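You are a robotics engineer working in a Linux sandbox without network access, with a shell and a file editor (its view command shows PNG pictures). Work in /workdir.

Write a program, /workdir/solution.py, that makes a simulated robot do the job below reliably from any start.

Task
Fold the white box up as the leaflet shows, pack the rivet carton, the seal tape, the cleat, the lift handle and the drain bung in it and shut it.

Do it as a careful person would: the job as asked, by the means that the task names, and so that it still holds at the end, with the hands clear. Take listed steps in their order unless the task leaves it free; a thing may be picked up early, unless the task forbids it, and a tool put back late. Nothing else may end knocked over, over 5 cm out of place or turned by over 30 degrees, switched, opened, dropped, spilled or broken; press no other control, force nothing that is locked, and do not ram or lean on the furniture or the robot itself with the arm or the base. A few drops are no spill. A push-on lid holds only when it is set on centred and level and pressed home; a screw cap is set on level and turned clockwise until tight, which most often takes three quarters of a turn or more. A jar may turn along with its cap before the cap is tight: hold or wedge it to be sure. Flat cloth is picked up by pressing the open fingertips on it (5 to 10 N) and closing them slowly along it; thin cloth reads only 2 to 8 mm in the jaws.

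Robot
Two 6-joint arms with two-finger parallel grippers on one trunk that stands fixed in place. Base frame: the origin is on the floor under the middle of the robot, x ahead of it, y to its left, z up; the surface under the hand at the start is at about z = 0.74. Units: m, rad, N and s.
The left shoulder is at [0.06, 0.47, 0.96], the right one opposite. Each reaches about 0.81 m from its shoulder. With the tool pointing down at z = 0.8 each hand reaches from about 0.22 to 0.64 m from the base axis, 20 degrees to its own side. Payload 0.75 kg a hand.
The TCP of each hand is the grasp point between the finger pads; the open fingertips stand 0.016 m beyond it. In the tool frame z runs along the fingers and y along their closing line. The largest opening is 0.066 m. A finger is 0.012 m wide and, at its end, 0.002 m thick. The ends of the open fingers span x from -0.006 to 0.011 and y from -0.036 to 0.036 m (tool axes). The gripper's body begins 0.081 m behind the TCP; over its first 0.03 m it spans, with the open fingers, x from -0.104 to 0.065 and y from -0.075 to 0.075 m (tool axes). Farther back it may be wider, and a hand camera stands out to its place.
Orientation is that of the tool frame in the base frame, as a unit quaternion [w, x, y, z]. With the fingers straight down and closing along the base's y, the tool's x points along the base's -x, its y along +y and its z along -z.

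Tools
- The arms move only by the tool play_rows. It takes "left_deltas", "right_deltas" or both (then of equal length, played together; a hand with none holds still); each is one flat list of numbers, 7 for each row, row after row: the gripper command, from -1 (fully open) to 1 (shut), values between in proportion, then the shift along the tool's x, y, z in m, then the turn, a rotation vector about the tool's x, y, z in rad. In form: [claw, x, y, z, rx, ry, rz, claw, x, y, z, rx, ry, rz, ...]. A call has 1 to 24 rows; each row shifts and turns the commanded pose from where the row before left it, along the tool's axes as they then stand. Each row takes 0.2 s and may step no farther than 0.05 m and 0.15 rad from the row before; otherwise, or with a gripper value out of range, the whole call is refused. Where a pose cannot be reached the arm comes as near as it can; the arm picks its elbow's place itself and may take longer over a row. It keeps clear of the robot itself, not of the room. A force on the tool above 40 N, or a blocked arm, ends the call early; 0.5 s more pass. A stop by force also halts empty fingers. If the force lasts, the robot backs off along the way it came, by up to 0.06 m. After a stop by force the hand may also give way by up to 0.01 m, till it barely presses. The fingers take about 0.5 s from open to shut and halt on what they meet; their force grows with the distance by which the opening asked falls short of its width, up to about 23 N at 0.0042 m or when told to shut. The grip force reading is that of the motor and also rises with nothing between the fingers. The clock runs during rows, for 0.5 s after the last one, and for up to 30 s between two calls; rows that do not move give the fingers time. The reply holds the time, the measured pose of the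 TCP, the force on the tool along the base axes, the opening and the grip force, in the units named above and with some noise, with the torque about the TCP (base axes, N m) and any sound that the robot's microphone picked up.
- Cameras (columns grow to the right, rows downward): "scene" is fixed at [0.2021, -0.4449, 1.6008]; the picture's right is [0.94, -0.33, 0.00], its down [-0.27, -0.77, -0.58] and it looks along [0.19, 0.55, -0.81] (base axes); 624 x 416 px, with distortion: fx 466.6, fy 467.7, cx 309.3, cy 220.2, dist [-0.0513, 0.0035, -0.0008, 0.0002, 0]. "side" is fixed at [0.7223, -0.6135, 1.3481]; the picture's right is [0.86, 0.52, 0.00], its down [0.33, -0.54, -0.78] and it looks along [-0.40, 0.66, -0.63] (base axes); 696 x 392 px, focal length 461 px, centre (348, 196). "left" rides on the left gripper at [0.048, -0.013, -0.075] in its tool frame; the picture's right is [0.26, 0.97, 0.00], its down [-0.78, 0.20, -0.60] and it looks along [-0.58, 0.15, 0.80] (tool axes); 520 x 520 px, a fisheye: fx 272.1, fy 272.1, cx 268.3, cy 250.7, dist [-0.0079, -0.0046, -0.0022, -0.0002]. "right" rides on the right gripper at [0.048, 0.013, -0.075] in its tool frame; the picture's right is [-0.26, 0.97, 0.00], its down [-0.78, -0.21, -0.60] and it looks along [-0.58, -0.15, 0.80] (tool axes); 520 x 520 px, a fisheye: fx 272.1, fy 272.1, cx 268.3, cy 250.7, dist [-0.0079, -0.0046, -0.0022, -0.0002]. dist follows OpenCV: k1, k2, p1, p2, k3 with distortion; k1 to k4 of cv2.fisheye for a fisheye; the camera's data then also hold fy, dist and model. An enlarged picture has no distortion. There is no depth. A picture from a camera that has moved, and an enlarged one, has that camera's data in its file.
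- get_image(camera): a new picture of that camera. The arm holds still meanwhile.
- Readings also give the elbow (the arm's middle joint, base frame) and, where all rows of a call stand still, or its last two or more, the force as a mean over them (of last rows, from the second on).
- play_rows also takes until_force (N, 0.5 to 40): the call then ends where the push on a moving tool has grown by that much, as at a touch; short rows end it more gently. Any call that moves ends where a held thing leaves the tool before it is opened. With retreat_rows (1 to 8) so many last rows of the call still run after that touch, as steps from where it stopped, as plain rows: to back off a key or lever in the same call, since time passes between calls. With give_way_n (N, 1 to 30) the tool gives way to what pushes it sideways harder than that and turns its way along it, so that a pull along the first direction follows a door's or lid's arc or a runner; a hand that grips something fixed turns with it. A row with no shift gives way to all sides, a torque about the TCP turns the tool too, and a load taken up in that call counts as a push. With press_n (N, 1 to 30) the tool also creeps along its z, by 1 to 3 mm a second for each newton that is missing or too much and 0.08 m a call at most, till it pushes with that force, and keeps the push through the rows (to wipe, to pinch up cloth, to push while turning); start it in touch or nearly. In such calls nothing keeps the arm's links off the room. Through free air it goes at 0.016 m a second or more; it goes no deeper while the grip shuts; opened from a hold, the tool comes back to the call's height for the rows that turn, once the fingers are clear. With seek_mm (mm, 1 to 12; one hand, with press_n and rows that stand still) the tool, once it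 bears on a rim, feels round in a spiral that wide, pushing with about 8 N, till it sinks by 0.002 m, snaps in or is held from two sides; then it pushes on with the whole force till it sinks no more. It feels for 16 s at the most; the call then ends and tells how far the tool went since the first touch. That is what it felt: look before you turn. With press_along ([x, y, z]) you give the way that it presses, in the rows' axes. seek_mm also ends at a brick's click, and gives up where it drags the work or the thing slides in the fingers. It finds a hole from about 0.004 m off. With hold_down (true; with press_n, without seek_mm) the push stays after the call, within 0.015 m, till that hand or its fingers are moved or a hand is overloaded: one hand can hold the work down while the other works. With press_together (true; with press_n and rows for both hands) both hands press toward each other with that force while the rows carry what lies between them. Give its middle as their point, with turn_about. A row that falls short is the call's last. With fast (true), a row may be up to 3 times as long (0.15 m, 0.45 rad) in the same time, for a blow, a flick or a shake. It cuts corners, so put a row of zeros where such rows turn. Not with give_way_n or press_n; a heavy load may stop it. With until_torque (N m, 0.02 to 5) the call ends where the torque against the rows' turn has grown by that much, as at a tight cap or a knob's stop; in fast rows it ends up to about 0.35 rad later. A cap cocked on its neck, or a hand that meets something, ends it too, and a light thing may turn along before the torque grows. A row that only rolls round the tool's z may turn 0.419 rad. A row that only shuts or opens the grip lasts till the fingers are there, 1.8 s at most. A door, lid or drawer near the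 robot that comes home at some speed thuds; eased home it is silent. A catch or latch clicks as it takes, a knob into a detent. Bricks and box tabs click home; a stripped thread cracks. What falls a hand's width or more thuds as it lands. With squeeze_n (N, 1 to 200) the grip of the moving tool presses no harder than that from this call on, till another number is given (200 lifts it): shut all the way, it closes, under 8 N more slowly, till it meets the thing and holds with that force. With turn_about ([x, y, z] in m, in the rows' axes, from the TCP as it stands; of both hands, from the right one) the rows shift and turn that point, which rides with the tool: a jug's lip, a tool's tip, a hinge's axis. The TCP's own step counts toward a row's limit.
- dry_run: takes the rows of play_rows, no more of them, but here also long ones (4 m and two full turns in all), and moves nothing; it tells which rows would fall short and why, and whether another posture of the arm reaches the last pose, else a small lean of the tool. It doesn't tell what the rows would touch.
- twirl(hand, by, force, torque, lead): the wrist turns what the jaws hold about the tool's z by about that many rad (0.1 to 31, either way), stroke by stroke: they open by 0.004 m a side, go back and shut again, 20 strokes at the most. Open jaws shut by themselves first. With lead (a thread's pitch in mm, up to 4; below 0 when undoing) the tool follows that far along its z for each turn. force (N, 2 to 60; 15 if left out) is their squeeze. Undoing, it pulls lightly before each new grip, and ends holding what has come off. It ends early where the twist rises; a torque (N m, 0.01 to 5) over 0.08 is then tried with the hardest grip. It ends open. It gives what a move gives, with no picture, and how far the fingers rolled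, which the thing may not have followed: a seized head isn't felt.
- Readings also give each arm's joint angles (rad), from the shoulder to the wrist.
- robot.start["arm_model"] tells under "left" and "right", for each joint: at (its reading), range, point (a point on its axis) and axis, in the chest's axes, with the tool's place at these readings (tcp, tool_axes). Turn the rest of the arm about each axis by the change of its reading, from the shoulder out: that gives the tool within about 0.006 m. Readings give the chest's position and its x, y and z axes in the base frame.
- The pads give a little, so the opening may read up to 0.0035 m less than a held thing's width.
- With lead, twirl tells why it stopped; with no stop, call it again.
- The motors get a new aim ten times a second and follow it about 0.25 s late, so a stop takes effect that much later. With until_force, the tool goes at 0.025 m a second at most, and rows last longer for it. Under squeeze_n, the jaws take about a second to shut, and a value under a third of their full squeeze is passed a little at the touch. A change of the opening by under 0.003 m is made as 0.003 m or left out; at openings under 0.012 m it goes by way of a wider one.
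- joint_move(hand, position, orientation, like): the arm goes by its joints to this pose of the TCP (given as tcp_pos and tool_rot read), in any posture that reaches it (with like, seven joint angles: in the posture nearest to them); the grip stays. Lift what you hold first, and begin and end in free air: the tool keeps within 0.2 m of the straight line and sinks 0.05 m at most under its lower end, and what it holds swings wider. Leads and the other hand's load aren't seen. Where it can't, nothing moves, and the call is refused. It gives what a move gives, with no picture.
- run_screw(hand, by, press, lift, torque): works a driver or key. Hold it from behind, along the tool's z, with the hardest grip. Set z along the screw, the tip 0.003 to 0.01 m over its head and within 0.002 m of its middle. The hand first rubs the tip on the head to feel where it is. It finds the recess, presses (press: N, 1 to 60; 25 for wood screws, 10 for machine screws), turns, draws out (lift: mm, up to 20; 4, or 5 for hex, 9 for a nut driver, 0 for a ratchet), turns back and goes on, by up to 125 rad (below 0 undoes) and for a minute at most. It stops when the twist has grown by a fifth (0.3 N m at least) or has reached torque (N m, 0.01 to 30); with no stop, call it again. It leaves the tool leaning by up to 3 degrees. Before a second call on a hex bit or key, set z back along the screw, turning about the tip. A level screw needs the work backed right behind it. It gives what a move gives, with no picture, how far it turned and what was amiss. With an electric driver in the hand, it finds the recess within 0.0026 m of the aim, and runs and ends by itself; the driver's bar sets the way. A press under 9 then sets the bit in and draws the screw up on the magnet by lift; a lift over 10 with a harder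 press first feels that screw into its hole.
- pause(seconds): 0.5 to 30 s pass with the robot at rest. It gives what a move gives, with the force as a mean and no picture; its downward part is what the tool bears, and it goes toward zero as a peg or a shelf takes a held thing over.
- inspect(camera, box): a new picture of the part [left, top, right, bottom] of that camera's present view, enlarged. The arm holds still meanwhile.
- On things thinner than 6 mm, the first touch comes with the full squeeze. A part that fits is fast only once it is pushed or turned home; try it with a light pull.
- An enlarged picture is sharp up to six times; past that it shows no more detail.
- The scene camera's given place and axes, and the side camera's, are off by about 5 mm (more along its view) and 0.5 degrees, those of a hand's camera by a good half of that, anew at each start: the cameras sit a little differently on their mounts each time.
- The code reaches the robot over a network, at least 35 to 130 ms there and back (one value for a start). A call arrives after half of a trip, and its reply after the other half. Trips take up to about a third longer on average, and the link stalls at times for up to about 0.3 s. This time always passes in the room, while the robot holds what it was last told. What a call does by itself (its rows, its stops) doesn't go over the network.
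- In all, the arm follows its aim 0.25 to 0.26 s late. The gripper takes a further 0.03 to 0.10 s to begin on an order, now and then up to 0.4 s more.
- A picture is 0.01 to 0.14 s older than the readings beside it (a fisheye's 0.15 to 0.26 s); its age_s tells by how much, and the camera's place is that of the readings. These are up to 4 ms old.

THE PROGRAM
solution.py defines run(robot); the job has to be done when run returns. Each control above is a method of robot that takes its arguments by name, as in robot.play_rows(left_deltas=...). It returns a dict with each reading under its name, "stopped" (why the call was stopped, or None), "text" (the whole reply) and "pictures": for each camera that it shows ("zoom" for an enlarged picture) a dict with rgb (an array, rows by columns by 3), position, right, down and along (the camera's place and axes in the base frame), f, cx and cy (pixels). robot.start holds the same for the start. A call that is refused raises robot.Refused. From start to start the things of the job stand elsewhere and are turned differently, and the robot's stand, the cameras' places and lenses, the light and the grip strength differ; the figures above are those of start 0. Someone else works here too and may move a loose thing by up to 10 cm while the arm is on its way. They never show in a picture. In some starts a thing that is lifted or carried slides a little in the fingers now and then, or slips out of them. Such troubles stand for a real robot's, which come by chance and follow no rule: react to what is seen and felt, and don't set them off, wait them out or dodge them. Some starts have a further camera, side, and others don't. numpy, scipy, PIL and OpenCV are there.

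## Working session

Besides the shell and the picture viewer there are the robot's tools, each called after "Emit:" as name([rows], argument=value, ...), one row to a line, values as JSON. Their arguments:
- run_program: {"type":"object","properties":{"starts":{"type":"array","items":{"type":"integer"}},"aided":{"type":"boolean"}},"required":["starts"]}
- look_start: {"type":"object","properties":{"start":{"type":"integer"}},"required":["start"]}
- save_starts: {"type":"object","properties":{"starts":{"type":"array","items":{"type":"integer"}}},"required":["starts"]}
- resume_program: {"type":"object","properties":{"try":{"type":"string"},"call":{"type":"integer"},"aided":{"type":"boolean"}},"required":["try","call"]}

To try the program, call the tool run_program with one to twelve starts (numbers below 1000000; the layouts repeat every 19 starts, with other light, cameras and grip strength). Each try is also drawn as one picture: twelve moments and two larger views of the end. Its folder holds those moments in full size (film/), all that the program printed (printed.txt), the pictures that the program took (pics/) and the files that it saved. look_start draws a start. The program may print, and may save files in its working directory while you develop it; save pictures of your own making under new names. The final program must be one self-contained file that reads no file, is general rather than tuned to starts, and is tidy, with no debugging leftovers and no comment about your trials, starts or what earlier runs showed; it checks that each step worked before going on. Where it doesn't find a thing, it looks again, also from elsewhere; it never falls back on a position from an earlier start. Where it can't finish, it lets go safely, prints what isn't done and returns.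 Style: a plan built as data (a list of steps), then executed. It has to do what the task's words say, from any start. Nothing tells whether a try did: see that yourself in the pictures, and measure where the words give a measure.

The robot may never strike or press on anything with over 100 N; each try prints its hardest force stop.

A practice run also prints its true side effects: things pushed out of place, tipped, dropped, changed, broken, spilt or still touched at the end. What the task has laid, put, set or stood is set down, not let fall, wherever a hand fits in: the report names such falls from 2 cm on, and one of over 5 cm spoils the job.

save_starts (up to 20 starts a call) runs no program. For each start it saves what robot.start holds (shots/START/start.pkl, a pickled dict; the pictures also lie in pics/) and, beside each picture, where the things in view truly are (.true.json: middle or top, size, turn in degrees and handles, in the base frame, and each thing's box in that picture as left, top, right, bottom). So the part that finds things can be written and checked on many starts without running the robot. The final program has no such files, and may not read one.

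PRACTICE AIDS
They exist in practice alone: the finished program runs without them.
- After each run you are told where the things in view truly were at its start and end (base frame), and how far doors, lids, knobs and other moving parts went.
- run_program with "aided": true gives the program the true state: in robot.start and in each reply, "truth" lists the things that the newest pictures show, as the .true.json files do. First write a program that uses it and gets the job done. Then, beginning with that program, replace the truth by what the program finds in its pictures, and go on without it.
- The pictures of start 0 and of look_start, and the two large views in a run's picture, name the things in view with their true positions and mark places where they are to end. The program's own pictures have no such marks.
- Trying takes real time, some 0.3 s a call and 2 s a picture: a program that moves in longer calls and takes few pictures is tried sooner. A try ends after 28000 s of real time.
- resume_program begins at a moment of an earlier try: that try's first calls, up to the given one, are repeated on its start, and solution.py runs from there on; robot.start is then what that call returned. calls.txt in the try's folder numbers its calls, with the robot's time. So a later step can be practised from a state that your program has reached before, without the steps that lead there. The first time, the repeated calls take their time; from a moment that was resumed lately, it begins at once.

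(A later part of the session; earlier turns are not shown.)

Emit:
resume_program(try="113_start333", call=78, aided=true)

```text
start 333: the program ran to its end; ended at 140 s after 19 calls; force stops 0; side effects: kit box inner is still touched; picture: runs/115_start333/film.png
truly, at the start (base frame, m): white box middle [0.361, 0.203, 0.741], turned 33.0 degrees; rivet carton middle [0.633, -0.126, 0.75], turned 114.0 degrees; white box inside top [0.36, 0.205, 0.743], turned 33.0 degrees; seal tape middle [0.407, -0.085, 0.749], turned -85.0 degrees; cleat middle [0.513, -0.008, 0.749], turned 67.0 degrees; lift handle middle [0.262, -0.1, 0.75], turned -104.0 degrees; drain bung middle [0.391, -0.158, 0.75], turned -30.0 degrees; white box left side middle [0.255, 0.135, 0.741], turned to 0.0 degrees (shut 90.0, open 0.0); white box front wall middle [0.416, 0.118, 0.741], turned to -0.0 degrees (shut 90.0, open 0.0); white box back wall middle [0.306, 0.288, 0.741], turned to -0.0 degrees (shut 90.0, open 0.0); white box left front ear middle [0.31, 0.049, 0.741], turned to -0.0 degrees (shut 90.0, open 0.0); white box left back ear middle [0.2, 0.22, 0.741], turned to 0.0 degrees (shut 90.0, open 0.0); lamp rocker middle [0.37, -0.33, 0.759], turned -87.0 degrees; white box wall top middle [0.431, 0.095, 0.741], turned to -0.0 degrees (shut 90.0, open 0.0); white box inner wall middle [0.445, 0.071, 0.741], turned to -0.0 degrees (shut 90.0, open 0.0); white box right side middle [0.467, 0.271, 0.741], turned to 0.0 degrees (shut 90.0, open 0.0)
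truly, at the end (base frame, m): white box middle [0.296, 0.215, 0.742], turned 33.0 degrees; rivet carton middle [0.633, -0.126, 0.75], turned 114.0 degrees; white box inside top [0.295, 0.216, 0.743], turned 33.0 degrees; seal tape middle [0.407, -0.085, 0.749], turned -85.0 degrees; cleat middle [0.513, -0.008, 0.749], turned 67.0 degrees; lift handle middle [0.262, -0.1, 0.75], turned -104.0 degrees; drain bung middle [0.391, -0.158, 0.75], turned -30.0 degrees; white box right front ear middle [0.457, 0.198, 0.742], turned to 0.2 degrees (shut 90.0, open 0.0); white box inner wall middle [0.381, 0.084, 0.742], turned to 0.1 degrees (shut 90.0, open 0.0); white box wall top middle [0.366, 0.106, 0.742], turned to -0.0 degrees (shut 90.0, open 0.0); white box front wall middle [0.351, 0.13, 0.742], turned to -0.1 degrees (shut 90.0, open 0.0); white box right side middle [0.401, 0.284, 0.742], turned to -0.0 degrees (shut 90.0, open 0.0); white box left front ear middle [0.246, 0.06, 0.742], turned to 0.0 degrees (shut 90.0, open 0.0); white box right back ear middle [0.346, 0.368, 0.742], turned to 0.0 degrees (shut 90.0, open 0.0); white box back wall middle [0.24, 0.3, 0.742], turned to -0.0 degrees (shut 90.0, open 0.0); white box left side middle [0.19, 0.146, 0.742], turned to 0.3 degrees (shut 90.0, open 0.0)
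truly, parts that move: white box left side turns from 90 (shut) to 0 (open) degrees: 0 at the start, 0 to 0.3 on the way, 0.3 at the end; white box front wall turns from 90 (shut) to 0 (open) degrees: -0 at the start, -0.1 to -0 on the way, -0.1 at the end; white box back wall turns from 90 (shut) to 0 (open) degrees: -0 at the start, -0.2 to -0 on the way, -0 at the end; white box left front ear turns from 90 (shut) to 0 (open) degrees: -0 at the start, -0 to -0 on the way, 0 at the end; white box left back ear turns from 90 (shut) to 0 (open) degrees: 0 at the start, 0 to 0 on the way, 0 at the end; white box wall top turns from 90 (shut) to 0 (open) degrees: -0 at the start, -0.1 to -0 on the way, -0 at the end; white box inner wall turns from 90 (shut) to 0 (open) degrees: -0 at the start, -0 to 0.1 on the way, 0.1 at the end; white box right side turns from 90 (shut) to 0 (open) degrees: 0 at the start, -0.7 to 13.7 on the way, -0 at the end
```

```bash
cd /workdir; cp /tmp/solution_109.py solution.py; d=runs/115_start333; cut -c1-130 $d/out.txt; cat > dev/pinchpics.py <<'E'
import sys,cv2,re,glob; sys.path.insert(0,'dev')
from mont import mont
fs=sorted(glob.glob(f'runs/{sys.argv[1]}*/p[0-9]*.jpg'))[-12:]
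ims=[cv2.imread(f)[:,104:520] for f in fs[::2]]+[cv2.imread(f)[130:280,195:345] for f in fs[1::2]]
mont(ims,len(fs)//2,320,names=[f[-14:-4] for f in fs[::2]+fs[1::2]])
E
python3 dev/pinchpics.py 115
```

```text
80 12 | l [ 119.1 -125.3    3.2] e[-3.9  5.2 -1.3] F[ 5.7 -5.3 10.4] g34.3
     grip 20.6 rot [0.5 2.  1.1]
    pic 81 off[-17  -3]6 far=9
83 19 | l [ 118.4 -125.5    5.5] e[-4.1  5.  -1.7] F[ 5.8 -3.4 11.1] g34.0
     grip 20.0 rot [0.1 1.9 1.5]
    pic 84 off[-22   3]9 far=-1
  !! call 86 ['stopped in row 1 (left hand): the held thing left the tool; the commanded pose is now the measured one'] stopped in
86 26 | l [ 117.1 -125.     5. ] e[-4.5  5.5 -4.7] F[ 0.  -1.   3.2] g27.3
     grip 0.1 rot [0.5 7.3 1.3]
    pic 87 off[-22   3]9
89 33 | l [ 115.6 -125.1    6.7] e[-4.9  5.4 -5.4] F[ 2.7 -1.4 16.3] g25.7
     grip 0.0 rot [-0.5  5.   1.7]
    pic 90 off[-22   3]9
92 40 | l [ 114.6 -125.2    8.9] e[-4.5  5.3 -5.4] F[ 0.8  4.3 21.4] g24.8
     grip 0.0 rot [-0.2  3.3  1.4]
    pic 93 off[-22   3]9
95 47 | l [ 113.6 -125.4   10.5] e[-3.8  5.1 -5.9] F[ 0.6  4.4 22. ] g24.3
     grip 0.0 rot [-0.5  2.7  1.2]
    pic 96 off[-22   3]9
== snap 97 end t=140.2
```

View /workdir/pics/a.png

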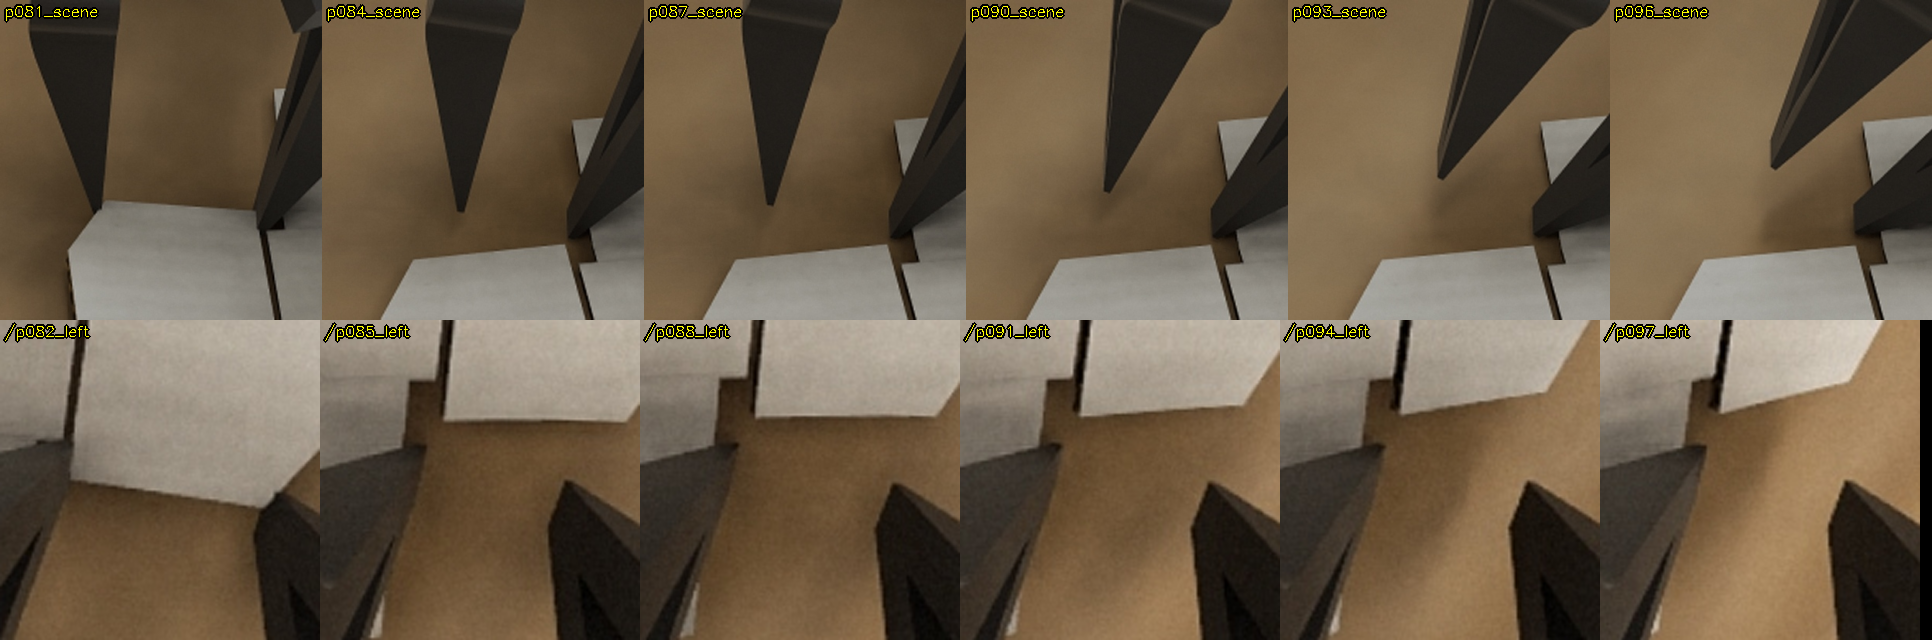

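```bash
cd /workdir; head -20 dev/off.py | cut -c1-200; bash dev/f.sh job make_room hold press go park lift; sed -n 755,766p /tmp/solution_109.py
```

```text
exec(''.join(open(f'/workdir/dev/{n}.py').read() for n in open('/workdir/dev/parts.txt').read().split()))
import pickle,itertools,time,types
np.set_printoptions(precision=2,suppress=True,linewidth=200)
rig=Rig(types.SimpleNamespace(start=pickle.load(open('/workdir/shots/0/start.pkl','rb'))))
def why(**paths):
    paths = {h: p if isinstance(p, list) else [p] for h, p in paths.items()}; out={}
    for k in range(max(map(len, paths.values()))):
        for n,v in rig.rooms(**{h: p[min(k, len(p) - 1)] for h, p in paths.items()}).items():
            if v<out.get(n,(1,))[0]: out[n]=(v,k)
    return ', '.join(f'{n} {v*1000:.0f}@{k}' for n,(v,k) in sorted(out.items(),key=lambda a:a[1])[:3])
def box_room(b):
    B=box_balls(b); return min(rig.ground.room(B),off_deck(B))
def scan(f,xs=(.32,.35,.38,.41),ys=(.18,.22,.26),yaws=(-15,0,15,30),top=4):
    res=[]
    for x,y,a in itertools.product(xs,ys,yaws):
        b=Box(x,y,np.radians(a)); P=f(b); res.append((min(rig.room(**P),box_room(b)),x,y,a,P,b))
    for r,x,y,a,P,b in sorted(res,key=lambda r:-r[0])[:top]: print(f'  {r*1000:.0f}',round(x,3),round(y,3),a,f'box {box_room(b)*1000:.0f};',why(**P))
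    def make_room(self, paths, things=(), rising=None, needed=-1):
        """Bring the box to where there is room for the hands' paths, for taking these things and for a rising panel."""
        for attempt in range(7):
            step = difference(self.best_place(paths, things, rising, needed).t, self.box.t)
            length = np.linalg.norm(step * [1, 1, 1, 0, 0, 0.15])
            if length < 0.008:
                return
            way = [self.box.put(*(self.box.t[:2, 3] + k * step[:2]), self.box.yaw + k * step[5]) for k in np.linspace(0, 1, 6)]
            sides = [s for s in SIDES if self.box[SIDES[s]] > 75]
            self.leave_tray()
            self.drag(way, sides) if sides else self.slide(way, length, 5 + 1.5 * attempt)
    def hold(self, goal):
        if np.linalg.norm(goal.p - self.rig.goal["right"].p) > 0.012:
            self.press(right=goal)
    def press(self, **goals):
        for h, goal in goals.items():
            self.go(h, goal, 0.012)
            self.rig.settle(h, 0.002, tries=2)
        self.rig.move(speed=0.04, **goals)
    def go(self, hand, goal, above=0.0):
        """Travel to a place in free air; the other hand gives way if it is idle."""
        rig, other = self.rig, self.rig.goal[OTHER[hand]]
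        if other.gap > 0.02 and not other.push.any() and rig.rooms(**rig.goal | {hand: goal})["the other arm"] < 0.02:
            rig.travel(OTHER[hand], PARK[OTHER[hand]], box_balls(self.box))
        rig.travel(hand, goal.but(UP * above, push=(0, 0, 0)), box_balls(self.box))
    def park(self, *hands):
        for h in hands or HANDS:
            if np.linalg.norm(self.rig.goal[h].p - PARK[h].p) > 0.01:
                self.go(h, PARK[h])
    def lift(self, *hands, by=0.05):
        self.rig.move(rest=1, **{h: [self.rig.here(h), self.rig.here(h).but(UP * by)] for h in hands})


def rooms(ground, arms):
    """The spare room (m) of each kind for arms given as joints and opening."""
    balls = {h: body(h, *arms[h]) for h in arms}
    out = {"the other arm": apart(*balls.values()) - 0.016} if len(arms) > 1 else {}
    for h, b in balls.items():
        out.update({h + " joints": joint_room(arms[h][0]), h + " deck": min(off_deck(b) - 0.012, off_pedestal(h, b)),
                    h + " table": b[2 * len(FINGER):, 2].min() - TABLE, h + " things": ground.room(b) - 0.003})
    return out
```

```bash
cd /workdir; cat > /tmp/pinscan.py <<'E'
exec(open('/workdir/dev/off.py').read())
for s,places in ((1,[(.315,.22,17),(.33,.22,5)]),(-1,[(.42,.215,-2),(.41,.22,5)])):
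  for top in (48,40):
    res=[]
    for u,v,tilt,head,cam,gap in itertools.product((-80,-50,-10,40,75),(-168,-140),(38,50,60),(50,65,80,95,110),(180,90,-90,0),(0,)):
        r=1
        for x,y,a in places:
            b=Box(x,y,np.radians(a))
            P={'left':[ear_pinch(b,s,105,-166,50,0)]+ear_roll(b,s,(25,top)),'right':pin(b,u,v,tilt,head,14,gap,cam)}
            q=rig.room(left=P['left'][-1],right=P['right'])
            if q>-0.03: q=rig.room(**P)
            if q<r: r,W=q,P
            if r<-0.03: break
        res.append((r,u,v,tilt,head,cam,gap,W))
    print(s,top)
    for r in sorted(res,key=first,reverse=True)[:6]: print('  ',round(r[0]*1000),r[1:7],why(**r[7]))
E
time python3 /tmp/pinscan.py
```

```text
1 48
   2 (-50, -168, 50, 65, 90, 0) the other arm 2@2, left joints 6@0, right table 9@0
   0 (-50, -168, 50, 50, 90, 0) right deck -0@0, left joints 3@0, right joints 9@0
   -2 (-50, -140, 50, 50, 90, 0) right deck -2@0, the other arm -1@2, left joints 3@0
   -3 (-80, -140, 50, 95, 0, 0) right table -3@0, the other arm -2@2, left joints 3@0
   -3 (-80, -140, 60, 95, 180, 0) right table -3@0, the other arm -3@2, left joints 6@0
   -3 (-50, -168, 60, 80, 180, 0) right table -3@0, the other arm -3@2, left joints 6@0
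1 40
   3 (-80, -168, 50, 95, 180, 0) left joints 3@0, the other arm 3@2, right deck 9@0
   3 (-50, -168, 50, 65, 90, 0) left joints 3@0, right joints 6@0, right table 9@0
   3 (-50, -168, 50, 95, -90, 0) the other arm 3@2, left joints 3@0, right deck 4@0
   2 (-80, -168, 38, 95, 0, 0) the other arm 2@2, left joints 3@0, right deck 7@0
   0 (-80, -168, 50, 80, 90, 0) the other arm 0@2, left joints 3@0, right deck 3@0
   0 (-50, -168, 50, 50, 90, 0) right deck -0@0, left joints 3@0, right joints 9@0
-1 48
   -6 (75, -168, 50, 80, 90, 0) the other arm -6@2, left joints 3@2, right joints 6@0
   -7 (75, -168, 60, 80, 180, 0) the other arm -7@2, right table -3@0, right joints -1@0
   -8 (75, -168, 50, 80, 0, 0) the other arm -8@2, right table -3@0, left joints 3@2
   -9 (-10, -168, 60, 65, 180, 0) the other arm -9@1, right table -3@0, left joints 3@2
   -9 (40, -168, 60, 80, 180, 0) the other arm -9@2, right table -3@0, left joints 3@2
   -10 (40, -168, 60, 95, 180, 0) the other arm -10@2, right table -3@0, left joints 3@2
-1 40
   -1 (75, -168, 50, 80, 90, 0) right joints -1@0, left joints 9@2, right table 9@0
   -3 (75, -168, 38, 80, 0, 0) right joints -3@0, the other arm -2@2, left joints 9@2
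   -3 (75, -168, 50, 80, 0, 0) right table -3@0, the other arm -2@2, right joints 0@0
   -3 (75, -168, 50, 80, 180, 0) the other arm -3@2, right joints -0@0, left joints 9@2
   -3 (75, -168, 60, 80, 180, 0) the other arm -3@2, right table -3@0, right joints -1@0
   -4 (75, -168, 38, 80, 90, 0) right joints -4@0, the other arm 6@2, left joints 9@2
real	0m13.082s
user	0m13.177s
sys	0m0.075s
```

```bash
cd /workdir; wc -l dev/e[0-9]*.py | head -20; for f in e5 e7 e9; do echo "## $f"; cut -c1-170 dev/$f.py | head -16; done; ls runs | head -40 | tr '\n' ' '
```

```text
   20 dev/e1.py
    5 dev/e10.py
   27 dev/e11.py
   12 dev/e12.py
   12 dev/e13.py
    4 dev/e14.py
   25 dev/e15.py
   25 dev/e15_works.py
   12 dev/e16.py
   20 dev/e2.py
   13 dev/e3.py
   16 dev/e4.py
   22 dev/e5.py
   16 dev/e6.py
   36 dev/e7.py
   30 dev/e8.py
   20 dev/e9.py
  315 total
## e5
def experiment(j):
    rig=j.rig; rng=np.random.default_rng(int(rig.reply['left_tcp_pos'][0]*1e4))
    rig.robot.log.append(dict(kind='start',r={k:v for k,v in rig.reply.items() if k!='pictures'},aims={h:rig.aims[h].copy() for h in HANDS}))
    for k in range(24):
        g={}
        for h in HANDS:
            while True:
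                hd=rng.uniform(-30,30)-15*SIDE[h]; r=rng.uniform(.33,.72)
                p=shoulder(h)*[1,1,0]+level(-SIDE[h]*rng.uniform(55,70))*r+[0,0,rng.uniform(.83,.87)]
                G=Goal(p,aim(lean(rng.uniform(0,55),-62*SIDE[h]+rng.normal(0,40)),x=level(180-62*SIDE[h]+rng.uniform(-100,100))),0)
                q=rig.joints_for(h,G)
                if q[2]>0.6 and 0.35<q[4]<2 and abs(q[3])<1.4 and abs(q[5])<2.6 and .27<(p-.12*G.r[:,2])[0]<.46: break
            g[h]=G
        h=HANDS[k//12]
        if k%12==0: rig.move(speed=.2,**PARK)
        rig.move(**{h:g[h]})
## e7
def experiment(j):
    rig=j.rig; R=rz(j.box.yaw)
    pin=j.at(-122,10,3,lean(35,-75),y=level(90),gap=0)
    def ear(a,gap,du=0,dw=0,r=59.5,fd=0):
        a=np.radians(a); return j.at(-126.2+du,-73-r*np.cos(a),r*np.sin(a)+dw,lean(0,0),x=level(-90),gap=gap,push=(0,0,-fd))
    print(np.degrees(rig.joints_for('right',ear(0,.044))),np.degrees(rig.joints_for('left',pin)))
    rig.move(speed=.2,left=[pin.but([0,0,.08]),pin.but([0,0,.015])],right=[ear(0,.044,dw=80),ear(0,.044,dw=12)])
    rig.settle('right',axes=(1,1,0),within=.0007); show('above')
    rig.move(speed=.03,left=pin.but(push=(0,0,-6)),right=ear(0,.044,fd=1)); show('down'); rig.look('right')
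    rig.slide['right']*=0
    rig.move(right=ear(0,.030,2.5),rest=3); show('closed','right'); print(rig.reply['right_gripper_force']); rig.look('right')
    rig.move(speed=.06,right=[ear(a,.03,2.5) for a in (10,20,30,45)]); show('45','right'); peek(-120,-100,.1)
    rig.move(right=ear(45,.06,2.5),rest=2); peek(-120,-100,.1)
    a0=true_angle('left front ear')
    def stick(a,r=40,off=4,u=-127):
        a=np.radians(a); c,s=np.cos(a),np.sin(a)
## e9
def experiment(j):
    rig=j.rig; R=rz(j.box.yaw)
    def stick(a,v=-55,out=0):
        c,s=np.cos(np.radians(a)),np.sin(np.radians(a)); ln=np.interp(a,[20,90],[10,0]); z=lean(ln,0)
        if a<111:
            r=np.interp(a,[20,60,111],[45,42,47])+out
            p=np.array([-101.5-r*c-1.5*s,v,1.5+r*s])+11*z-4*lean(90+ln,0)
        else: p=np.array([-101.5-36*c-1.5*s-2,v,1.5+36*s-1.5*c])
        return j.at(*p,z,x=level(-90),gap=0)
    a0=19
    g=rig.goal['right'].but([0,0,.07])
    rig.move(right=[g,g.but(r=R@aim(-UP,x=level(180))),g.but(r=R@aim(-UP,x=level(-90))),stick(a0,out=10).but([0,0,.04])])
    for top,hold in ((90,0),(90,0),(90,10),(130,0),(175,0),(175,10)):
        rig.move(speed=.06,right=[stick(a0,out=10)]+[stick(a) for a in np.linspace(a0,top,8)],rest=2); show(top,'right')
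        if hold: rig.robot.pause(seconds=hold)
        peek(-100,-60,.15)
002_start2 003_start2 004_start13 005_start6 005_start8 007_start8 008_start8 009_start8 010_start25 010_start4 011_start8 012_start8 013_start8 014_start8 015_start8 016_start8 017_start8 018_start8 019_start8 020_start8 021_start8 022_start8 023_start8 024_start8 025_start8 026_start8 027_start8 028_start8 029_start8 030_start8 031_start8 032_start8 033_start8 034_start8 035_start8 036_start8 037_start8 038_start8 039_start8 040_start8 
```

```bash
cd /workdir; cat > dev/x6.py <<'E'
def side_span(box, s, angle, gap, force, v=-55):
    flat = at(box, (s * (99 + 26), v, 3), -UP, 90, 52)
    return swung(box, SIDES[s], flat, angle - 3.5).but(gap=gap / 1000, push=rz(box.yaw) @ [-0.2 * s, 0, -1] * force)
def experiment(self):
    rig, s, box = self.rig, 1, self.box
    def look(tag):
        show(tag, 'left'); print('     grip', rig.reply['left_gripper_force'], 'rot', np.degrees(rotv(rig.tip('left')[:3,:3] @ rig.goal['left'].r.T)) @ rz(box.yaw))
        peek(122, -55, 0.045, cams=['scene'], w=15); rig.look('left')
    self.lift('left', by=0.02)
    g = side_span(box, s, 0, 62, 0).but(rz(box.yaw) @ [0.004 * s, 0, 0])
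    rig.move(left=g.but(UP * 0.008)); rig.settle('left')
    rig.move(speed=0.03, left=g.but(push=-UP * 18)); look('down')
    rig.move(rest=2, squeeze=10, left=side_span(box, s, 0, 42, 18)); look('shut')
    for a in (12, 24, 36, 48):
        rig.move(speed=0.06, squeeze=10, left=side_span(box, s, a, 42, 18)); look(str(a))
E
python3 dev/mk.py x6 113_start333 78; bash dev/f.sh moves swung
```

```text
def swung(box, name, goal, degrees):
    """The goal carried round a panel's crease."""
    _, points, axes = box.frames()
    pivot, turn = points[INDEX[name]], rotm(axes[INDEX[name]] * np.radians(degrees))
    return goal.but(p=pivot + turn @ (goal.p - pivot), r=turn @ goal.r)
```

Emit:
resume_program(try="113_start333", call=78, aided=true)

```text
start 333: the program ran to its end; ended at 146 s after 24 calls; force stops 0; side effects: kit box right side is still touched; picture: runs/116_start333/film.png
truly, at the start (base frame, m): white box middle [0.361, 0.203, 0.741], turned 33.0 degrees; rivet carton middle [0.633, -0.126, 0.75], turned 114.0 degrees; white box inside top [0.36, 0.205, 0.743], turned 33.0 degrees; seal tape middle [0.407, -0.085, 0.749], turned -85.0 degrees; cleat middle [0.513, -0.008, 0.749], turned 67.0 degrees; lift handle middle [0.262, -0.1, 0.75], turned -104.0 degrees; drain bung middle [0.391, -0.158, 0.75], turned -30.0 degrees; white box left side middle [0.255, 0.135, 0.741], turned to 0.0 degrees (shut 90.0, open 0.0); white box front wall middle [0.416, 0.118, 0.741], turned to -0.0 degrees (shut 90.0, open 0.0); white box back wall middle [0.306, 0.288, 0.741], turned to -0.0 degrees (shut 90.0, open 0.0); white box left front ear middle [0.31, 0.049, 0.741], turned to -0.0 degrees (shut 90.0, open 0.0); white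 box left back ear middle [0.2, 0.22, 0.741], turned to 0.0 degrees (shut 90.0, open 0.0); lamp rocker middle [0.37, -0.33, 0.759], turned -87.0 degrees; white box wall top middle [0.431, 0.095, 0.741], turned to -0.0 degrees (shut 90.0, open 0.0); white box inner wall middle [0.445, 0.071, 0.741], turned to -0.0 degrees (shut 90.0, open 0.0); white box right side middle [0.467, 0.271, 0.741], turned to 0.0 degrees (shut 90.0, open 0.0)
truly, at the end (base frame, m): white box middle [0.31, 0.223, 0.742], turned 25.0 degrees; rivet carton middle [0.633, -0.126, 0.75], turned 114.0 degrees; white box inside top [0.31, 0.225, 0.743], turned 25.0 degrees; seal tape middle [0.407, -0.085, 0.749], turned -85.0 degrees; cleat middle [0.513, -0.008, 0.749], turned 67.0 degrees; lift handle middle [0.262, -0.1, 0.75], turned -104.0 degrees; drain bung middle [0.391, -0.158, 0.75], turned -30.0 degrees; white box right front ear middle [0.468, 0.184, 0.742], turned to 0.1 degrees (shut 90.0, open 0.0); white box right side middle [0.425, 0.277, 0.741], turned to -0.0 degrees (shut 90.0, open 0.0); white box front wall middle [0.354, 0.131, 0.742], turned to 0.0 degrees (shut 90.0, open 0.0); white box wall top middle [0.365, 0.106, 0.742], turned to -0.0 degrees (shut 90.0, open 0.0); white box inner wall middle [0.377, 0.081, 0.742], turned to 0.0 degrees (shut 90.0, open 0.0); white box right back ear middle [0.382, 0.368, 0.742], turned to 0.0 degrees (shut 90.0, open 0.0); white box back wall middle [0.267, 0.315, 0.742], turned to -0.0 degrees (shut 90.0, open 0.0); white box left front ear middle [0.24, 0.077, 0.742], turned to 0.0 degrees (shut 90.0, open 0.0); white box left side middle [0.196, 0.169, 0.742], turned to 0.0 degrees (shut 90.0, open 0.0)
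truly, parts that move: white box left side turns from 90 (shut) to 0 (open) degrees: 0 at the start, 0 to 0 on the way, 0 at the end; white box front wall turns from 90 (shut) to 0 (open) degrees: -0 at the start, -0 to -0 on the way, 0 at the end; white box back wall turns from 90 (shut) to 0 (open) degrees: -0 at the start, -0 to -0 on the way, -0 at the end; white box left front ear turns from 90 (shut) to 0 (open) degrees: -0 at the start, -0 to -0 on the way, 0 at the end; white box left back ear turns from 90 (shut) to 0 (open) degrees: 0 at the start, 0 to 0 on the way, 0 at the end; white box wall top turns from 90 (shut) to 0 (open) degrees: -0 at the start, -0 to -0 on the way, -0 at the end; white box inner wall turns from 90 (shut) to 0 (open) degrees: -0 at the start, -0 to -0 on the way, 0 at the end; white box right side turns from 90 (shut) to 0 (open) degrees: 0 at the start, 0 to 0 on the way, -0 at the end
```

```bash
cd /workdir; cp /tmp/solution_109.py solution.py; cut -c1-130 runs/116*/out.txt; python3 dev/pinchpics.py 116
```

```text
85 down | l [128.9 -56.4   1.7] e[-0.1 -1.4  0.1] F[-3.   3.9 21.6] g60.8
     grip 0.1 rot [ 0.3  0.1 -0.2]
    pic 86 off[-2  5]0
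88 shut | l [128.6 -54.8   1.4] e[ 3.5  0.2 -0.1] F[ 8.7 -6.   8.9] g45.9
     grip 1.8 rot [-0.1 -0.   0. ]
    pic 89 off[-2  5]0
91 12 | l [124.7 -52.7   5.6] e[ 0.1  2.3 -0.8] F[ 5.6 -4.7  9.4] g40.5
     grip 0.1 rot [0.5 1.1 1.3]
    pic 92 off[-5  4]1
94 24 | l [123.4 -52.9  10. ] e[ 0.4  2.1 -1.1] F[ 5.  -3.1  9.4] g40.2
     grip 0.0 rot [-0.1  1.1  1.4]
    pic 95 off[-6  4]1
97 36 | l [120.7 -52.9  13.4] e[ 0.2  2.1 -2. ] F[ 1.3  2.8 23.1] g38.9
     grip 0.1 rot [-0.4  1.3  1.2]
    pic 98 off[-6  4]1
100 48 | l [118.  -53.4  16.6] e[ 0.8  1.6 -2.4] F[ 1.2  3.2 25. ] g37.8
     grip 0.0 rot [-0.4  1.8  0.9]
    pic 101 off[-6  4]1
== snap 102 end t=146.1
```

View /workdir/pics/a.png

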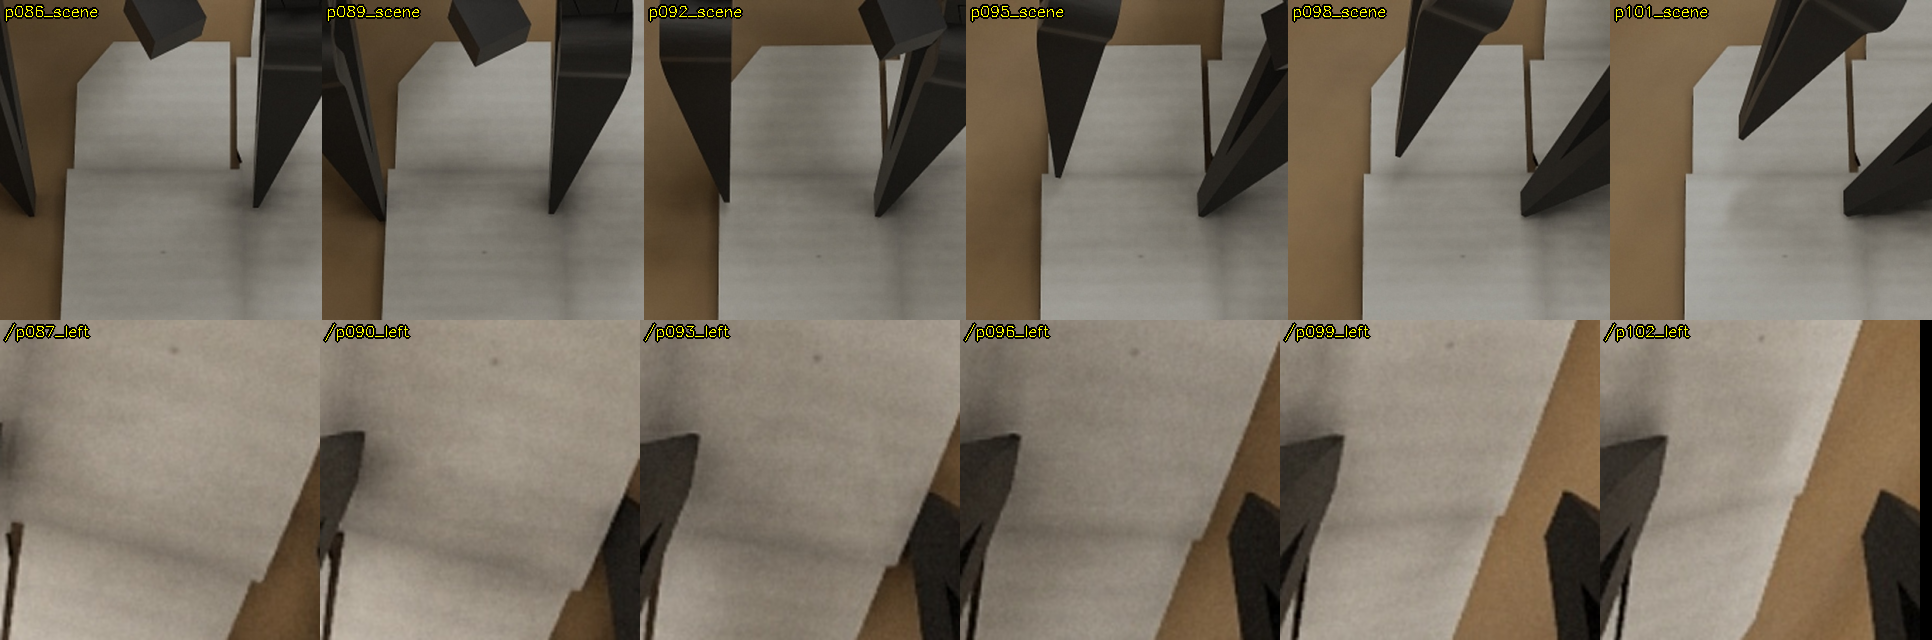

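```bash
cd /workdir; grep -h "!!" runs/111_start333/out.txt | cut -c1-90; cat > dev/x6.py <<'E'
def experiment(self):
    rig, s, box = self.rig, 1, self.box
    def look(tag):
        show(tag, 'left'); print('     grip', rig.reply['left_gripper_force'], 'rot', np.degrees(rotv(rig.tip('left')[:3,:3] @ rig.goal['left'].r.T)) @ rz(box.yaw))
        peek(120, -130, 0.03, cams=['scene'], w=10); rig.look('left')
    rig.move(left=swung(box, 'far', ear_pinch(box, s, 102.3, -129.5, 50, 14), -2))
    rig.move(left=swung(box, 'far', ear_pinch(box, s, 104, force=14), -2).but(gap=0.028)); look('shut')
    rig.move(speed=0.06, left=ear_roll(box, s, [5], 14) + ear_roll(box, s, [12], 17)); look('12')
    for a in (19, 26, 33, 47):
        rig.move(speed=0.06, left=ear_roll(box, s, [a], 17)); look(str(a))
E
python3 dev/mk.py x6 113_start333 78
```

```text
  !! call 83 ['stopped in row 9 (left hand): the held thing left the tool; the commanded p
  !! call 121 ['stopped in row 9 (left hand): the held thing left the tool; the commanded 
```

Emit:
resume_program(try="113_start333", call=78, aided=true)

```text
start 333: the program ran to its end; ended at 141 s after 19 calls; force stops 0; side effects: kit box inner is still touched; picture: runs/117_start333/film.png
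truly, at the start (base frame, m): white box middle [0.361, 0.203, 0.741], turned 33.0 degrees; rivet carton middle [0.633, -0.126, 0.75], turned 114.0 degrees; white box inside top [0.36, 0.205, 0.743], turned 33.0 degrees; seal tape middle [0.407, -0.085, 0.749], turned -85.0 degrees; cleat middle [0.513, -0.008, 0.749], turned 67.0 degrees; lift handle middle [0.262, -0.1, 0.75], turned -104.0 degrees; drain bung middle [0.391, -0.158, 0.75], turned -30.0 degrees; white box left side middle [0.255, 0.135, 0.741], turned to 0.0 degrees (shut 90.0, open 0.0); white box front wall middle [0.416, 0.118, 0.741], turned to -0.0 degrees (shut 90.0, open 0.0); white box back wall middle [0.306, 0.288, 0.741], turned to -0.0 degrees (shut 90.0, open 0.0); white box left front ear middle [0.31, 0.049, 0.741], turned to -0.0 degrees (shut 90.0, open 0.0); white box left back ear middle [0.2, 0.22, 0.741], turned to 0.0 degrees (shut 90.0, open 0.0); lamp rocker middle [0.37, -0.33, 0.759], turned -87.0 degrees; white box wall top middle [0.431, 0.095, 0.741], turned to -0.0 degrees (shut 90.0, open 0.0); white box inner wall middle [0.445, 0.071, 0.741], turned to -0.0 degrees (shut 90.0, open 0.0); white box right side middle [0.467, 0.271, 0.741], turned to 0.0 degrees (shut 90.0, open 0.0)
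truly, at the end (base frame, m): white box middle [0.3, 0.213, 0.742], turned 33.0 degrees; rivet carton middle [0.633, -0.126, 0.75], turned 114.0 degrees; white box inside top [0.3, 0.214, 0.743], turned 33.0 degrees; seal tape middle [0.407, -0.085, 0.749], turned -85.0 degrees; cleat middle [0.513, -0.008, 0.749], turned 67.0 degrees; lift handle middle [0.262, -0.1, 0.75], turned -104.0 degrees; drain bung middle [0.391, -0.158, 0.75], turned -30.0 degrees; white box right front ear middle [0.462, 0.194, 0.743], turned to 0.8 degrees (shut 90.0, open 0.0); white box wall top middle [0.37, 0.104, 0.741], turned to -0.1 degrees (shut 90.0, open 0.0); white box inner wall middle [0.385, 0.081, 0.741], turned to 0.2 degrees (shut 90.0, open 0.0); white box front wall middle [0.355, 0.127, 0.742], turned to -0.0 degrees (shut 90.0, open 0.0); white box right side middle [0.407, 0.281, 0.743], turned to 2.5 degrees (shut 90.0, open 0.0); white box left front ear middle [0.25, 0.058, 0.742], turned to 0.0 degrees (shut 90.0, open 0.0); white box right back ear middle [0.352, 0.365, 0.743], turned to 0.0 degrees (shut 90.0, open 0.0); white box back wall middle [0.246, 0.298, 0.742], turned to -0.1 degrees (shut 90.0, open 0.0); white box left side middle [0.194, 0.144, 0.742], turned to 0.3 degrees (shut 90.0, open 0.0)
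truly, parts that move: white box left side turns from 90 (shut) to 0 (open) degrees: 0 at the start, 0 to 0.3 on the way, 0.3 at the end; white box front wall turns from 90 (shut) to 0 (open) degrees: -0 at the start, -0 to -0 on the way, -0 at the end; white box back wall turns from 90 (shut) to 0 (open) degrees: -0 at the start, -0.1 to -0 on the way, -0.1 at the end; white box left front ear turns from 90 (shut) to 0 (open) degrees: -0 at the start, -0 to -0 on the way, 0 at the end; white box left back ear turns from 90 (shut) to 0 (open) degrees: 0 at the start, 0 to 0 on the way, 0 at the end; white box wall top turns from 90 (shut) to 0 (open) degrees: -0 at the start, -0.1 to -0 on the way, -0.1 at the end; white box inner wall turns from 90 (shut) to 0 (open) degrees: -0 at the start, -0 to 0.2 on the way, 0.2 at the end; white box right side turns from 90 (shut) to 0 (open) degrees: 0 at the start, 0 to 14.5 on the way, 2.5 at the end
```

```bash
cd /workdir; cp /tmp/solution_109.py solution.py; cut -c1-130 runs/117*/out.txt; python3 dev/pinchpics.py 117
```

```text
80 shut | l [ 129.1 -126.5    0.4] e[7.2 4.  1.1] F[ 5.6 -5.8  7.8] g34.3
     grip 21.9 rot [-0.1 -0.5  0. ]
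    pic 81 off[-4 -1]4
83 12 | l [ 120.8 -124.4    3.1] e[-2.3  6.1 -1.4] F[ 6.7 -4.3 10.4] g34.0
     grip 20.6 rot [0.5 2.2 1.1]
    pic 84 off[-17  -3]6 far=9
86 19 | l [ 120.1 -124.3    5.4] e[-2.4  6.2 -1.8] F[ 4.7 -3.8 11.9] g33.5
     grip 19.3 rot [0.3 2.  1.6]
    pic 87 off[-19  -3]7 far=14
  !! call 89 ['stopped in row 1 (left hand): the held thing left the tool; the commanded pose is now the measured one'] stopped in
89 26 | l [ 118.3 -124.     6.5] e[-3.4  6.5 -3.2] F[ 0.1 -0.3  5. ] g28.1
     grip 0.1 rot [0.2 1.6 1.6]
    pic 90 off[-20  -2]9 far=2
  !! call 92 ['stopped in row 1 (left hand): the held thing left the tool; the commanded pose is now the measured one'] stopped in
92 33 | l [ 118.  -123.8    7.9] e[-2.6  6.7 -4.2] F[ 0.6 -0.1  2.7] g27.5
     grip 0.0 rot [-0.3  4.   2.1]
    pic 93 off[-20  -2]9
95 47 | l [ 116.5 -124.5   10.3] e[-0.9  6.  -6. ] F[ 1.7  3.9 21.9] g24.8
     grip 0.0 rot [-0.4  2.7  1.7]
    pic 96 off[-19  -1]9
== snap 97 end t=141.1
```

View /workdir/pics/a.png

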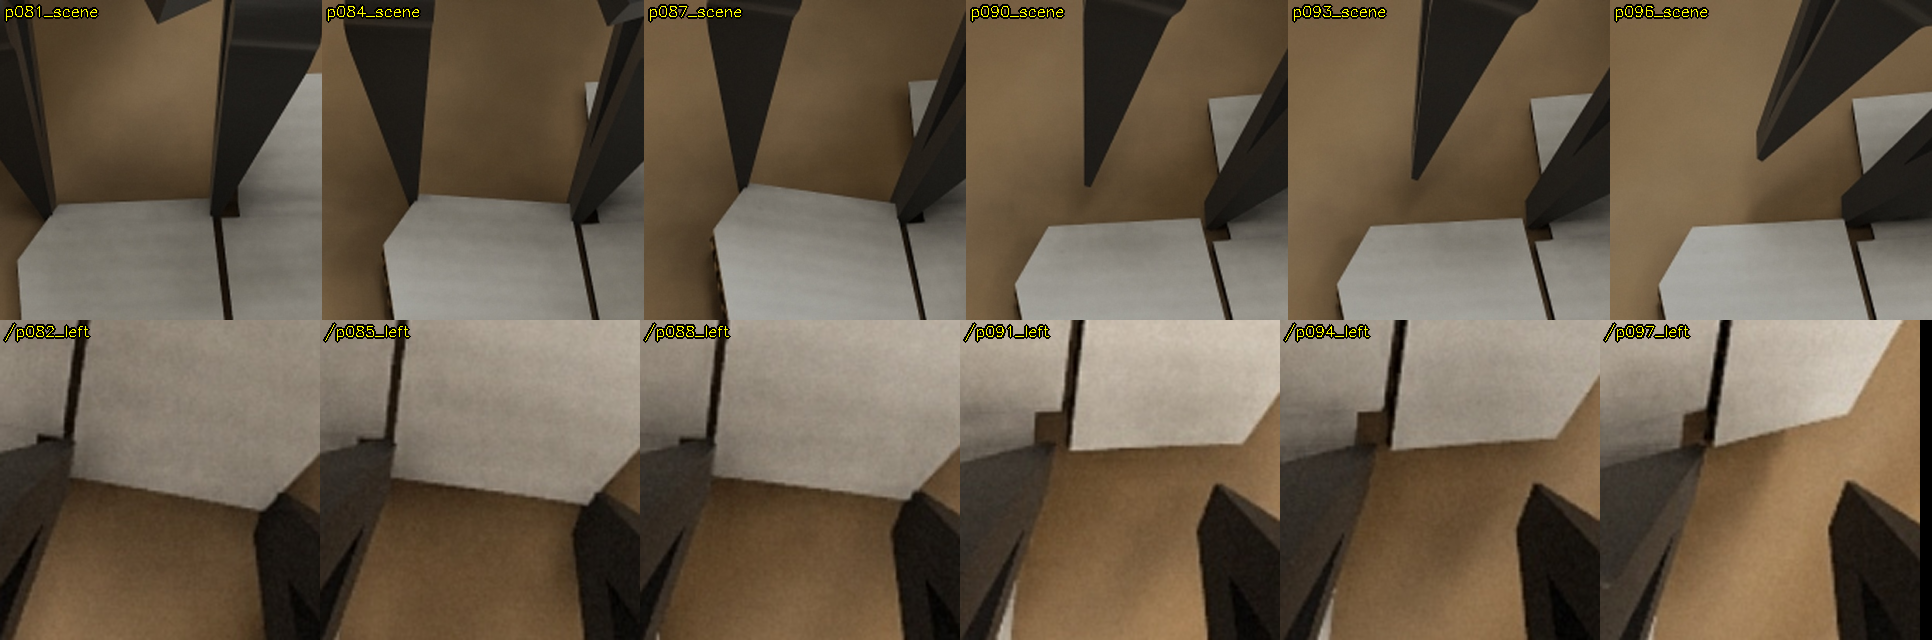

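```bash
cd /workdir; cat > dev/x6.py <<'E'
def roll(box, s, a, down, inward):
    return swung(box, SIDES[s], ear_pinch(box, s), a).but(gap=0.028, push=rz(box.yaw) @ [-inward * s, 0, -down])
def experiment(self):
    rig, s, box = self.rig, 1, self.box
    def look(tag):
        show(tag, 'left'); print('     grip', rig.reply['left_gripper_force'], 'rot', np.degrees(rotv(rig.tip('left')[:3,:3] @ rig.goal['left'].r.T)) @ rz(box.yaw))
        peek(120, -130, 0.03, cams=['scene'], w=10); rig.look('left')
    rig.move(left=swung(box, 'far', ear_pinch(box, s, 102.3, -129.5, 50, 14), -1.5))
    rig.move(left=[roll(box, s, -1.5, 14, 0), roll(box, s, -1.5, 18, 3), roll(box, s, -1.5, 21, 8)] +
             [roll(box, s, *r) for r in ((5.5, 25, 12), (12.7, 26, 14), (20, 26, 14), (27, 24, 12), (34, 21, 10), (41, 18, 8), (48, 16, 7))], rest=3); look('48')
E
python3 dev/mk.py x6 113_start333 78
```

```text
(no output)
```

Emit:
resume_program(try="113_start333", call=78, aided=true)

```text
start 333: the program ran to its end; ended at 137 s after 5 calls; force stops 0; side effects: kit box inner is still touched; picture: runs/118_start333/film.png
truly, at the start (base frame, m): white box middle [0.361, 0.203, 0.741], turned 33.0 degrees; rivet carton middle [0.633, -0.126, 0.75], turned 114.0 degrees; white box inside top [0.36, 0.205, 0.743], turned 33.0 degrees; seal tape middle [0.407, -0.085, 0.749], turned -85.0 degrees; cleat middle [0.513, -0.008, 0.749], turned 67.0 degrees; lift handle middle [0.262, -0.1, 0.75], turned -104.0 degrees; drain bung middle [0.391, -0.158, 0.75], turned -30.0 degrees; white box left side middle [0.255, 0.135, 0.741], turned to 0.0 degrees (shut 90.0, open 0.0); white box front wall middle [0.416, 0.118, 0.741], turned to -0.0 degrees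 (shut 90.0, open 0.0); white box back wall middle [0.306, 0.288, 0.741], turned to -0.0 degrees (shut 90.0, open 0.0); white box left front ear middle [0.31, 0.049, 0.741], turned to -0.0 degrees (shut 90.0, open 0.0); white box left back ear middle [0.2, 0.22, 0.741], turned to 0.0 degrees (shut 90.0, open 0.0); lamp rocker middle [0.37, -0.33, 0.759], turned -87.0 degrees; white box wall top middle [0.431, 0.095, 0.741], turned to -0.0 degrees (shut 90.0, open 0.0); white box inner wall middle [0.445, 0.071, 0.741], turned to -0.0 degrees (shut 90.0, open 0.0); white box right side middle [0.467, 0.271, 0.741], turned to 0.0 degrees (shut 90.0, open 0.0)
truly, at the end (base frame, m): white box middle [0.296, 0.206, 0.742], turned 34.0 degrees; rivet carton middle [0.633, -0.126, 0.75], turned 114.0 degrees; white box inside top [0.295, 0.208, 0.743], turned 34.0 degrees; seal tape middle [0.407, -0.085, 0.749], turned -85.0 degrees; cleat middle [0.513, -0.008, 0.749], turned 67.0 degrees; lift handle middle [0.262, -0.1, 0.75], turned -104.0 degrees; drain bung middle [0.391, -0.158, 0.75], turned -30.0 degrees; white box right front ear middle [0.457, 0.191, 0.745], turned to 0.2 degrees (shut 90.0, open 0.0); white box wall top middle [0.367, 0.099, 0.742], turned to -0.3 degrees (shut 90.0, open 0.0); white box inner wall middle [0.382, 0.076, 0.742], turned to 0.3 degrees (shut 90.0, open 0.0); white box front wall middle [0.352, 0.122, 0.742], turned to -0.0 degrees (shut 90.0, open 0.0); white box right side middle [0.4, 0.276, 0.745], turned to 7.2 degrees (shut 90.0, open 0.0); white box left front ear middle [0.247, 0.051, 0.742], turned to 0.0 degrees (shut 90.0, open 0.0); white box right back ear middle [0.345, 0.36, 0.745], turned to 0.0 degrees (shut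 90.0, open 0.0); white box back wall middle [0.239, 0.291, 0.742], turned to 0.0 degrees (shut 90.0, open 0.0); white box left side middle [0.191, 0.137, 0.742], turned to 0.3 degrees (shut 90.0, open 0.0)
truly, parts that move: white box left side turns from 90 (shut) to 0 (open) degrees: 0 at the start, 0 to 0.3 on the way, 0.3 at the end; white box front wall turns from 90 (shut) to 0 (open) degrees: -0 at the start, -0 to -0 on the way, -0 at the end; white box back wall turns from 90 (shut) to 0 (open) degrees: -0 at the start, -0 to -0 on the way, 0 at the end; white box left front ear turns from 90 (shut) to 0 (open) degrees: -0 at the start, -0 to -0 on the way, 0 at the end; white box left back ear turns from 90 (shut) to 0 (open) degrees: 0 at the start, 0 to 0 on the way, 0 at the end; white box wall top turns from 90 (shut) to 0 (open) degrees: -0 at the start, -0.3 to -0 on the way, -0.3 at the end; white box inner wall turns from 90 (shut) to 0 (open) degrees: -0 at the start, -0 to 0.3 on the way, 0.3 at the end; white box right side turns from 90 (shut) to 0 (open) degrees: 0 at the start, 0 to 7.2 on the way, 7.2 at the end
```

```bash
cd /workdir; cp /tmp/solution_109.py solution.py; cut -c1-130 runs/118*/out.txt
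```

```text
  !! call 80 ['stopped in row 11 (left hand): the held thing left the tool; the commanded pose is now the measured one'] stopped i
81 48 | l [ 110.4 -126.4   10.9] e[-6.7  4.1 -5.8] F[-0.2  9.1 24.4] g24.3
     grip 0.0 rot [-0.3  2.4  0.9]
    pic 82 off[-26  -6]10 far=7
== snap 83 end t=136.9
```

```bash
cd /workdir; sed -n '534,545p;662,672p' /tmp/solution_109.py; cat > /tmp/camscan.py <<'E'
exec(open('/workdir/dev/off.py').read())
for cam in (90,-90):
    def ear_pinch(box, s, u=105.2, v=-130.5, gap=36, force=5):
        return at(box, (s * (u + gap / 2), v, 0 if force else 1), -UP, cam, gap, -force * UP)
    for s in (1,-1):
        print(cam,s); scan(lambda b:{'left':[ear_pinch(b,s,105,-166,50,0)]+ear_roll(b,s,(25,48))},xs=(.30,.33,.36,.39,.42,.45),top=2)
E
python3 /tmp/camscan.py
```

```text
def finger_outline():
    """Points and tangents along the outline of the open fingers as the hand's camera sees them (tool frame)."""
    a, da = np.array([7.67, 36.0, 15.46]), np.array([0.213, 0.402, -1])
    b, db = np.array([-1.75, 33.0, 15.56]), np.array([-0.351, 0.095, -1])
    end = np.array([9.42, 0, -0.1])
    rows = [(a + t * da, da) for t in range(2, 30, 2)] + [(b + t * db, -db) for t in range(2, 60, 3)]
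    rows = np.array(rows + [(b + t * end, unit(end)) for t in np.linspace(0.2, 0.8, 6)])
    return np.vstack([rows[:, 0], rows[:, 0] * [1, -1, 1]]) / 1000, np.vstack([rows[:, 1], rows[:, 1] * [-1, 1, -1]])


    pairs = [(k + n, (k + 1) % 4 + n) for k in range(4) for n in (0, 4)] + [(k, k + 4) for k in range(4)]
    return np.unique(along_edges(corners, pairs, 0.022), axis=0)


FINGER = np.vstack([frustum((-3, 9, 0, 2.5, 16), (-24, 22, 2, 26, -45)),
                    frustum((-26, 26, 0, 27, -55), (-26, 26, 0, 27, -76))])
HOUSING = np.vstack([frustum((-22, 22, -75, 75, -81), (-22, 22, -75, 75, -101)),
                     frustum((-104, -45, -22, 22, -96), (-122, -45, -22, 22, -150)),
                     frustum((42, 66, -23, -3, -72), (42, 66, -23, -3, -93))])


90 1
  17 0.3 0.26 30 box 29; left joints 17@0, left table 26@2, left deck 79@0
  16 0.3 0.26 -15 box 29; left joints 16@1, left table 26@2, left deck 26@2
90 -1
  17 0.33 0.26 30 box 29; left joints 17@2, left table 26@2, left deck 34@0
  13 0.36 0.26 30 box 29; left joints 13@2, left table 26@2, left deck 64@0
-90 1
  -50 0.3 0.18 -15 box 29; left joints 3@0, left table 26@2, left deck 33@2
  -50 0.3 0.18 0 box 29; left joints 1@0, left table 26@2, left deck 55@2
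-90 -1
  9 0.42 0.26 0 box 93; left joints 9@2, left deck 23@0, left table 26@2
  9 0.45 0.26 -15 box 101; left joints 9@2, left deck 13@0, left table 26@2
```

```bash
cd /workdir; cat > dev/x6.py <<'E'
def experiment(self):
    rig, s, box = self.rig, 1, self.box
    def look(tag):
        show(tag, 'left'); print('     grip', rig.reply['left_gripper_force'], 'rot', np.degrees(rotv(rig.tip('left')[:3,:3] @ rig.goal['left'].r.T)) @ rz(box.yaw))
        peek(120, -130, 0.03, cams=['scene'], w=10); rig.look('left')
    P = rig.roomiest([{'left': ear_roll(box, s, (0, 40)), 'right': pin(box, u, -168, 50, h, 14, 0, c)} for u, h, c in ((-80, 95, 180), (-50, 65, 90), (-50, 95, -90))])
    print(why(**P))
    self.press(right=P['right']); show('pin')
    rig.move(left=swung(box, 'far', ear_pinch(box, s, 102.3, -129.5, 50, 10), -1))
    rig.move(left=swung(box, 'far', ear_pinch(box, s, 104, force=10), -1).but(gap=0.028)); look('shut')
    rig.move(speed=0.06, left=ear_roll(box, s, [5], 12) + ear_roll(box, s, (12, 24, 36), 17)); look('36')
E
python3 dev/mk.py x6 113_start333 78
```

```text
(no output)
```

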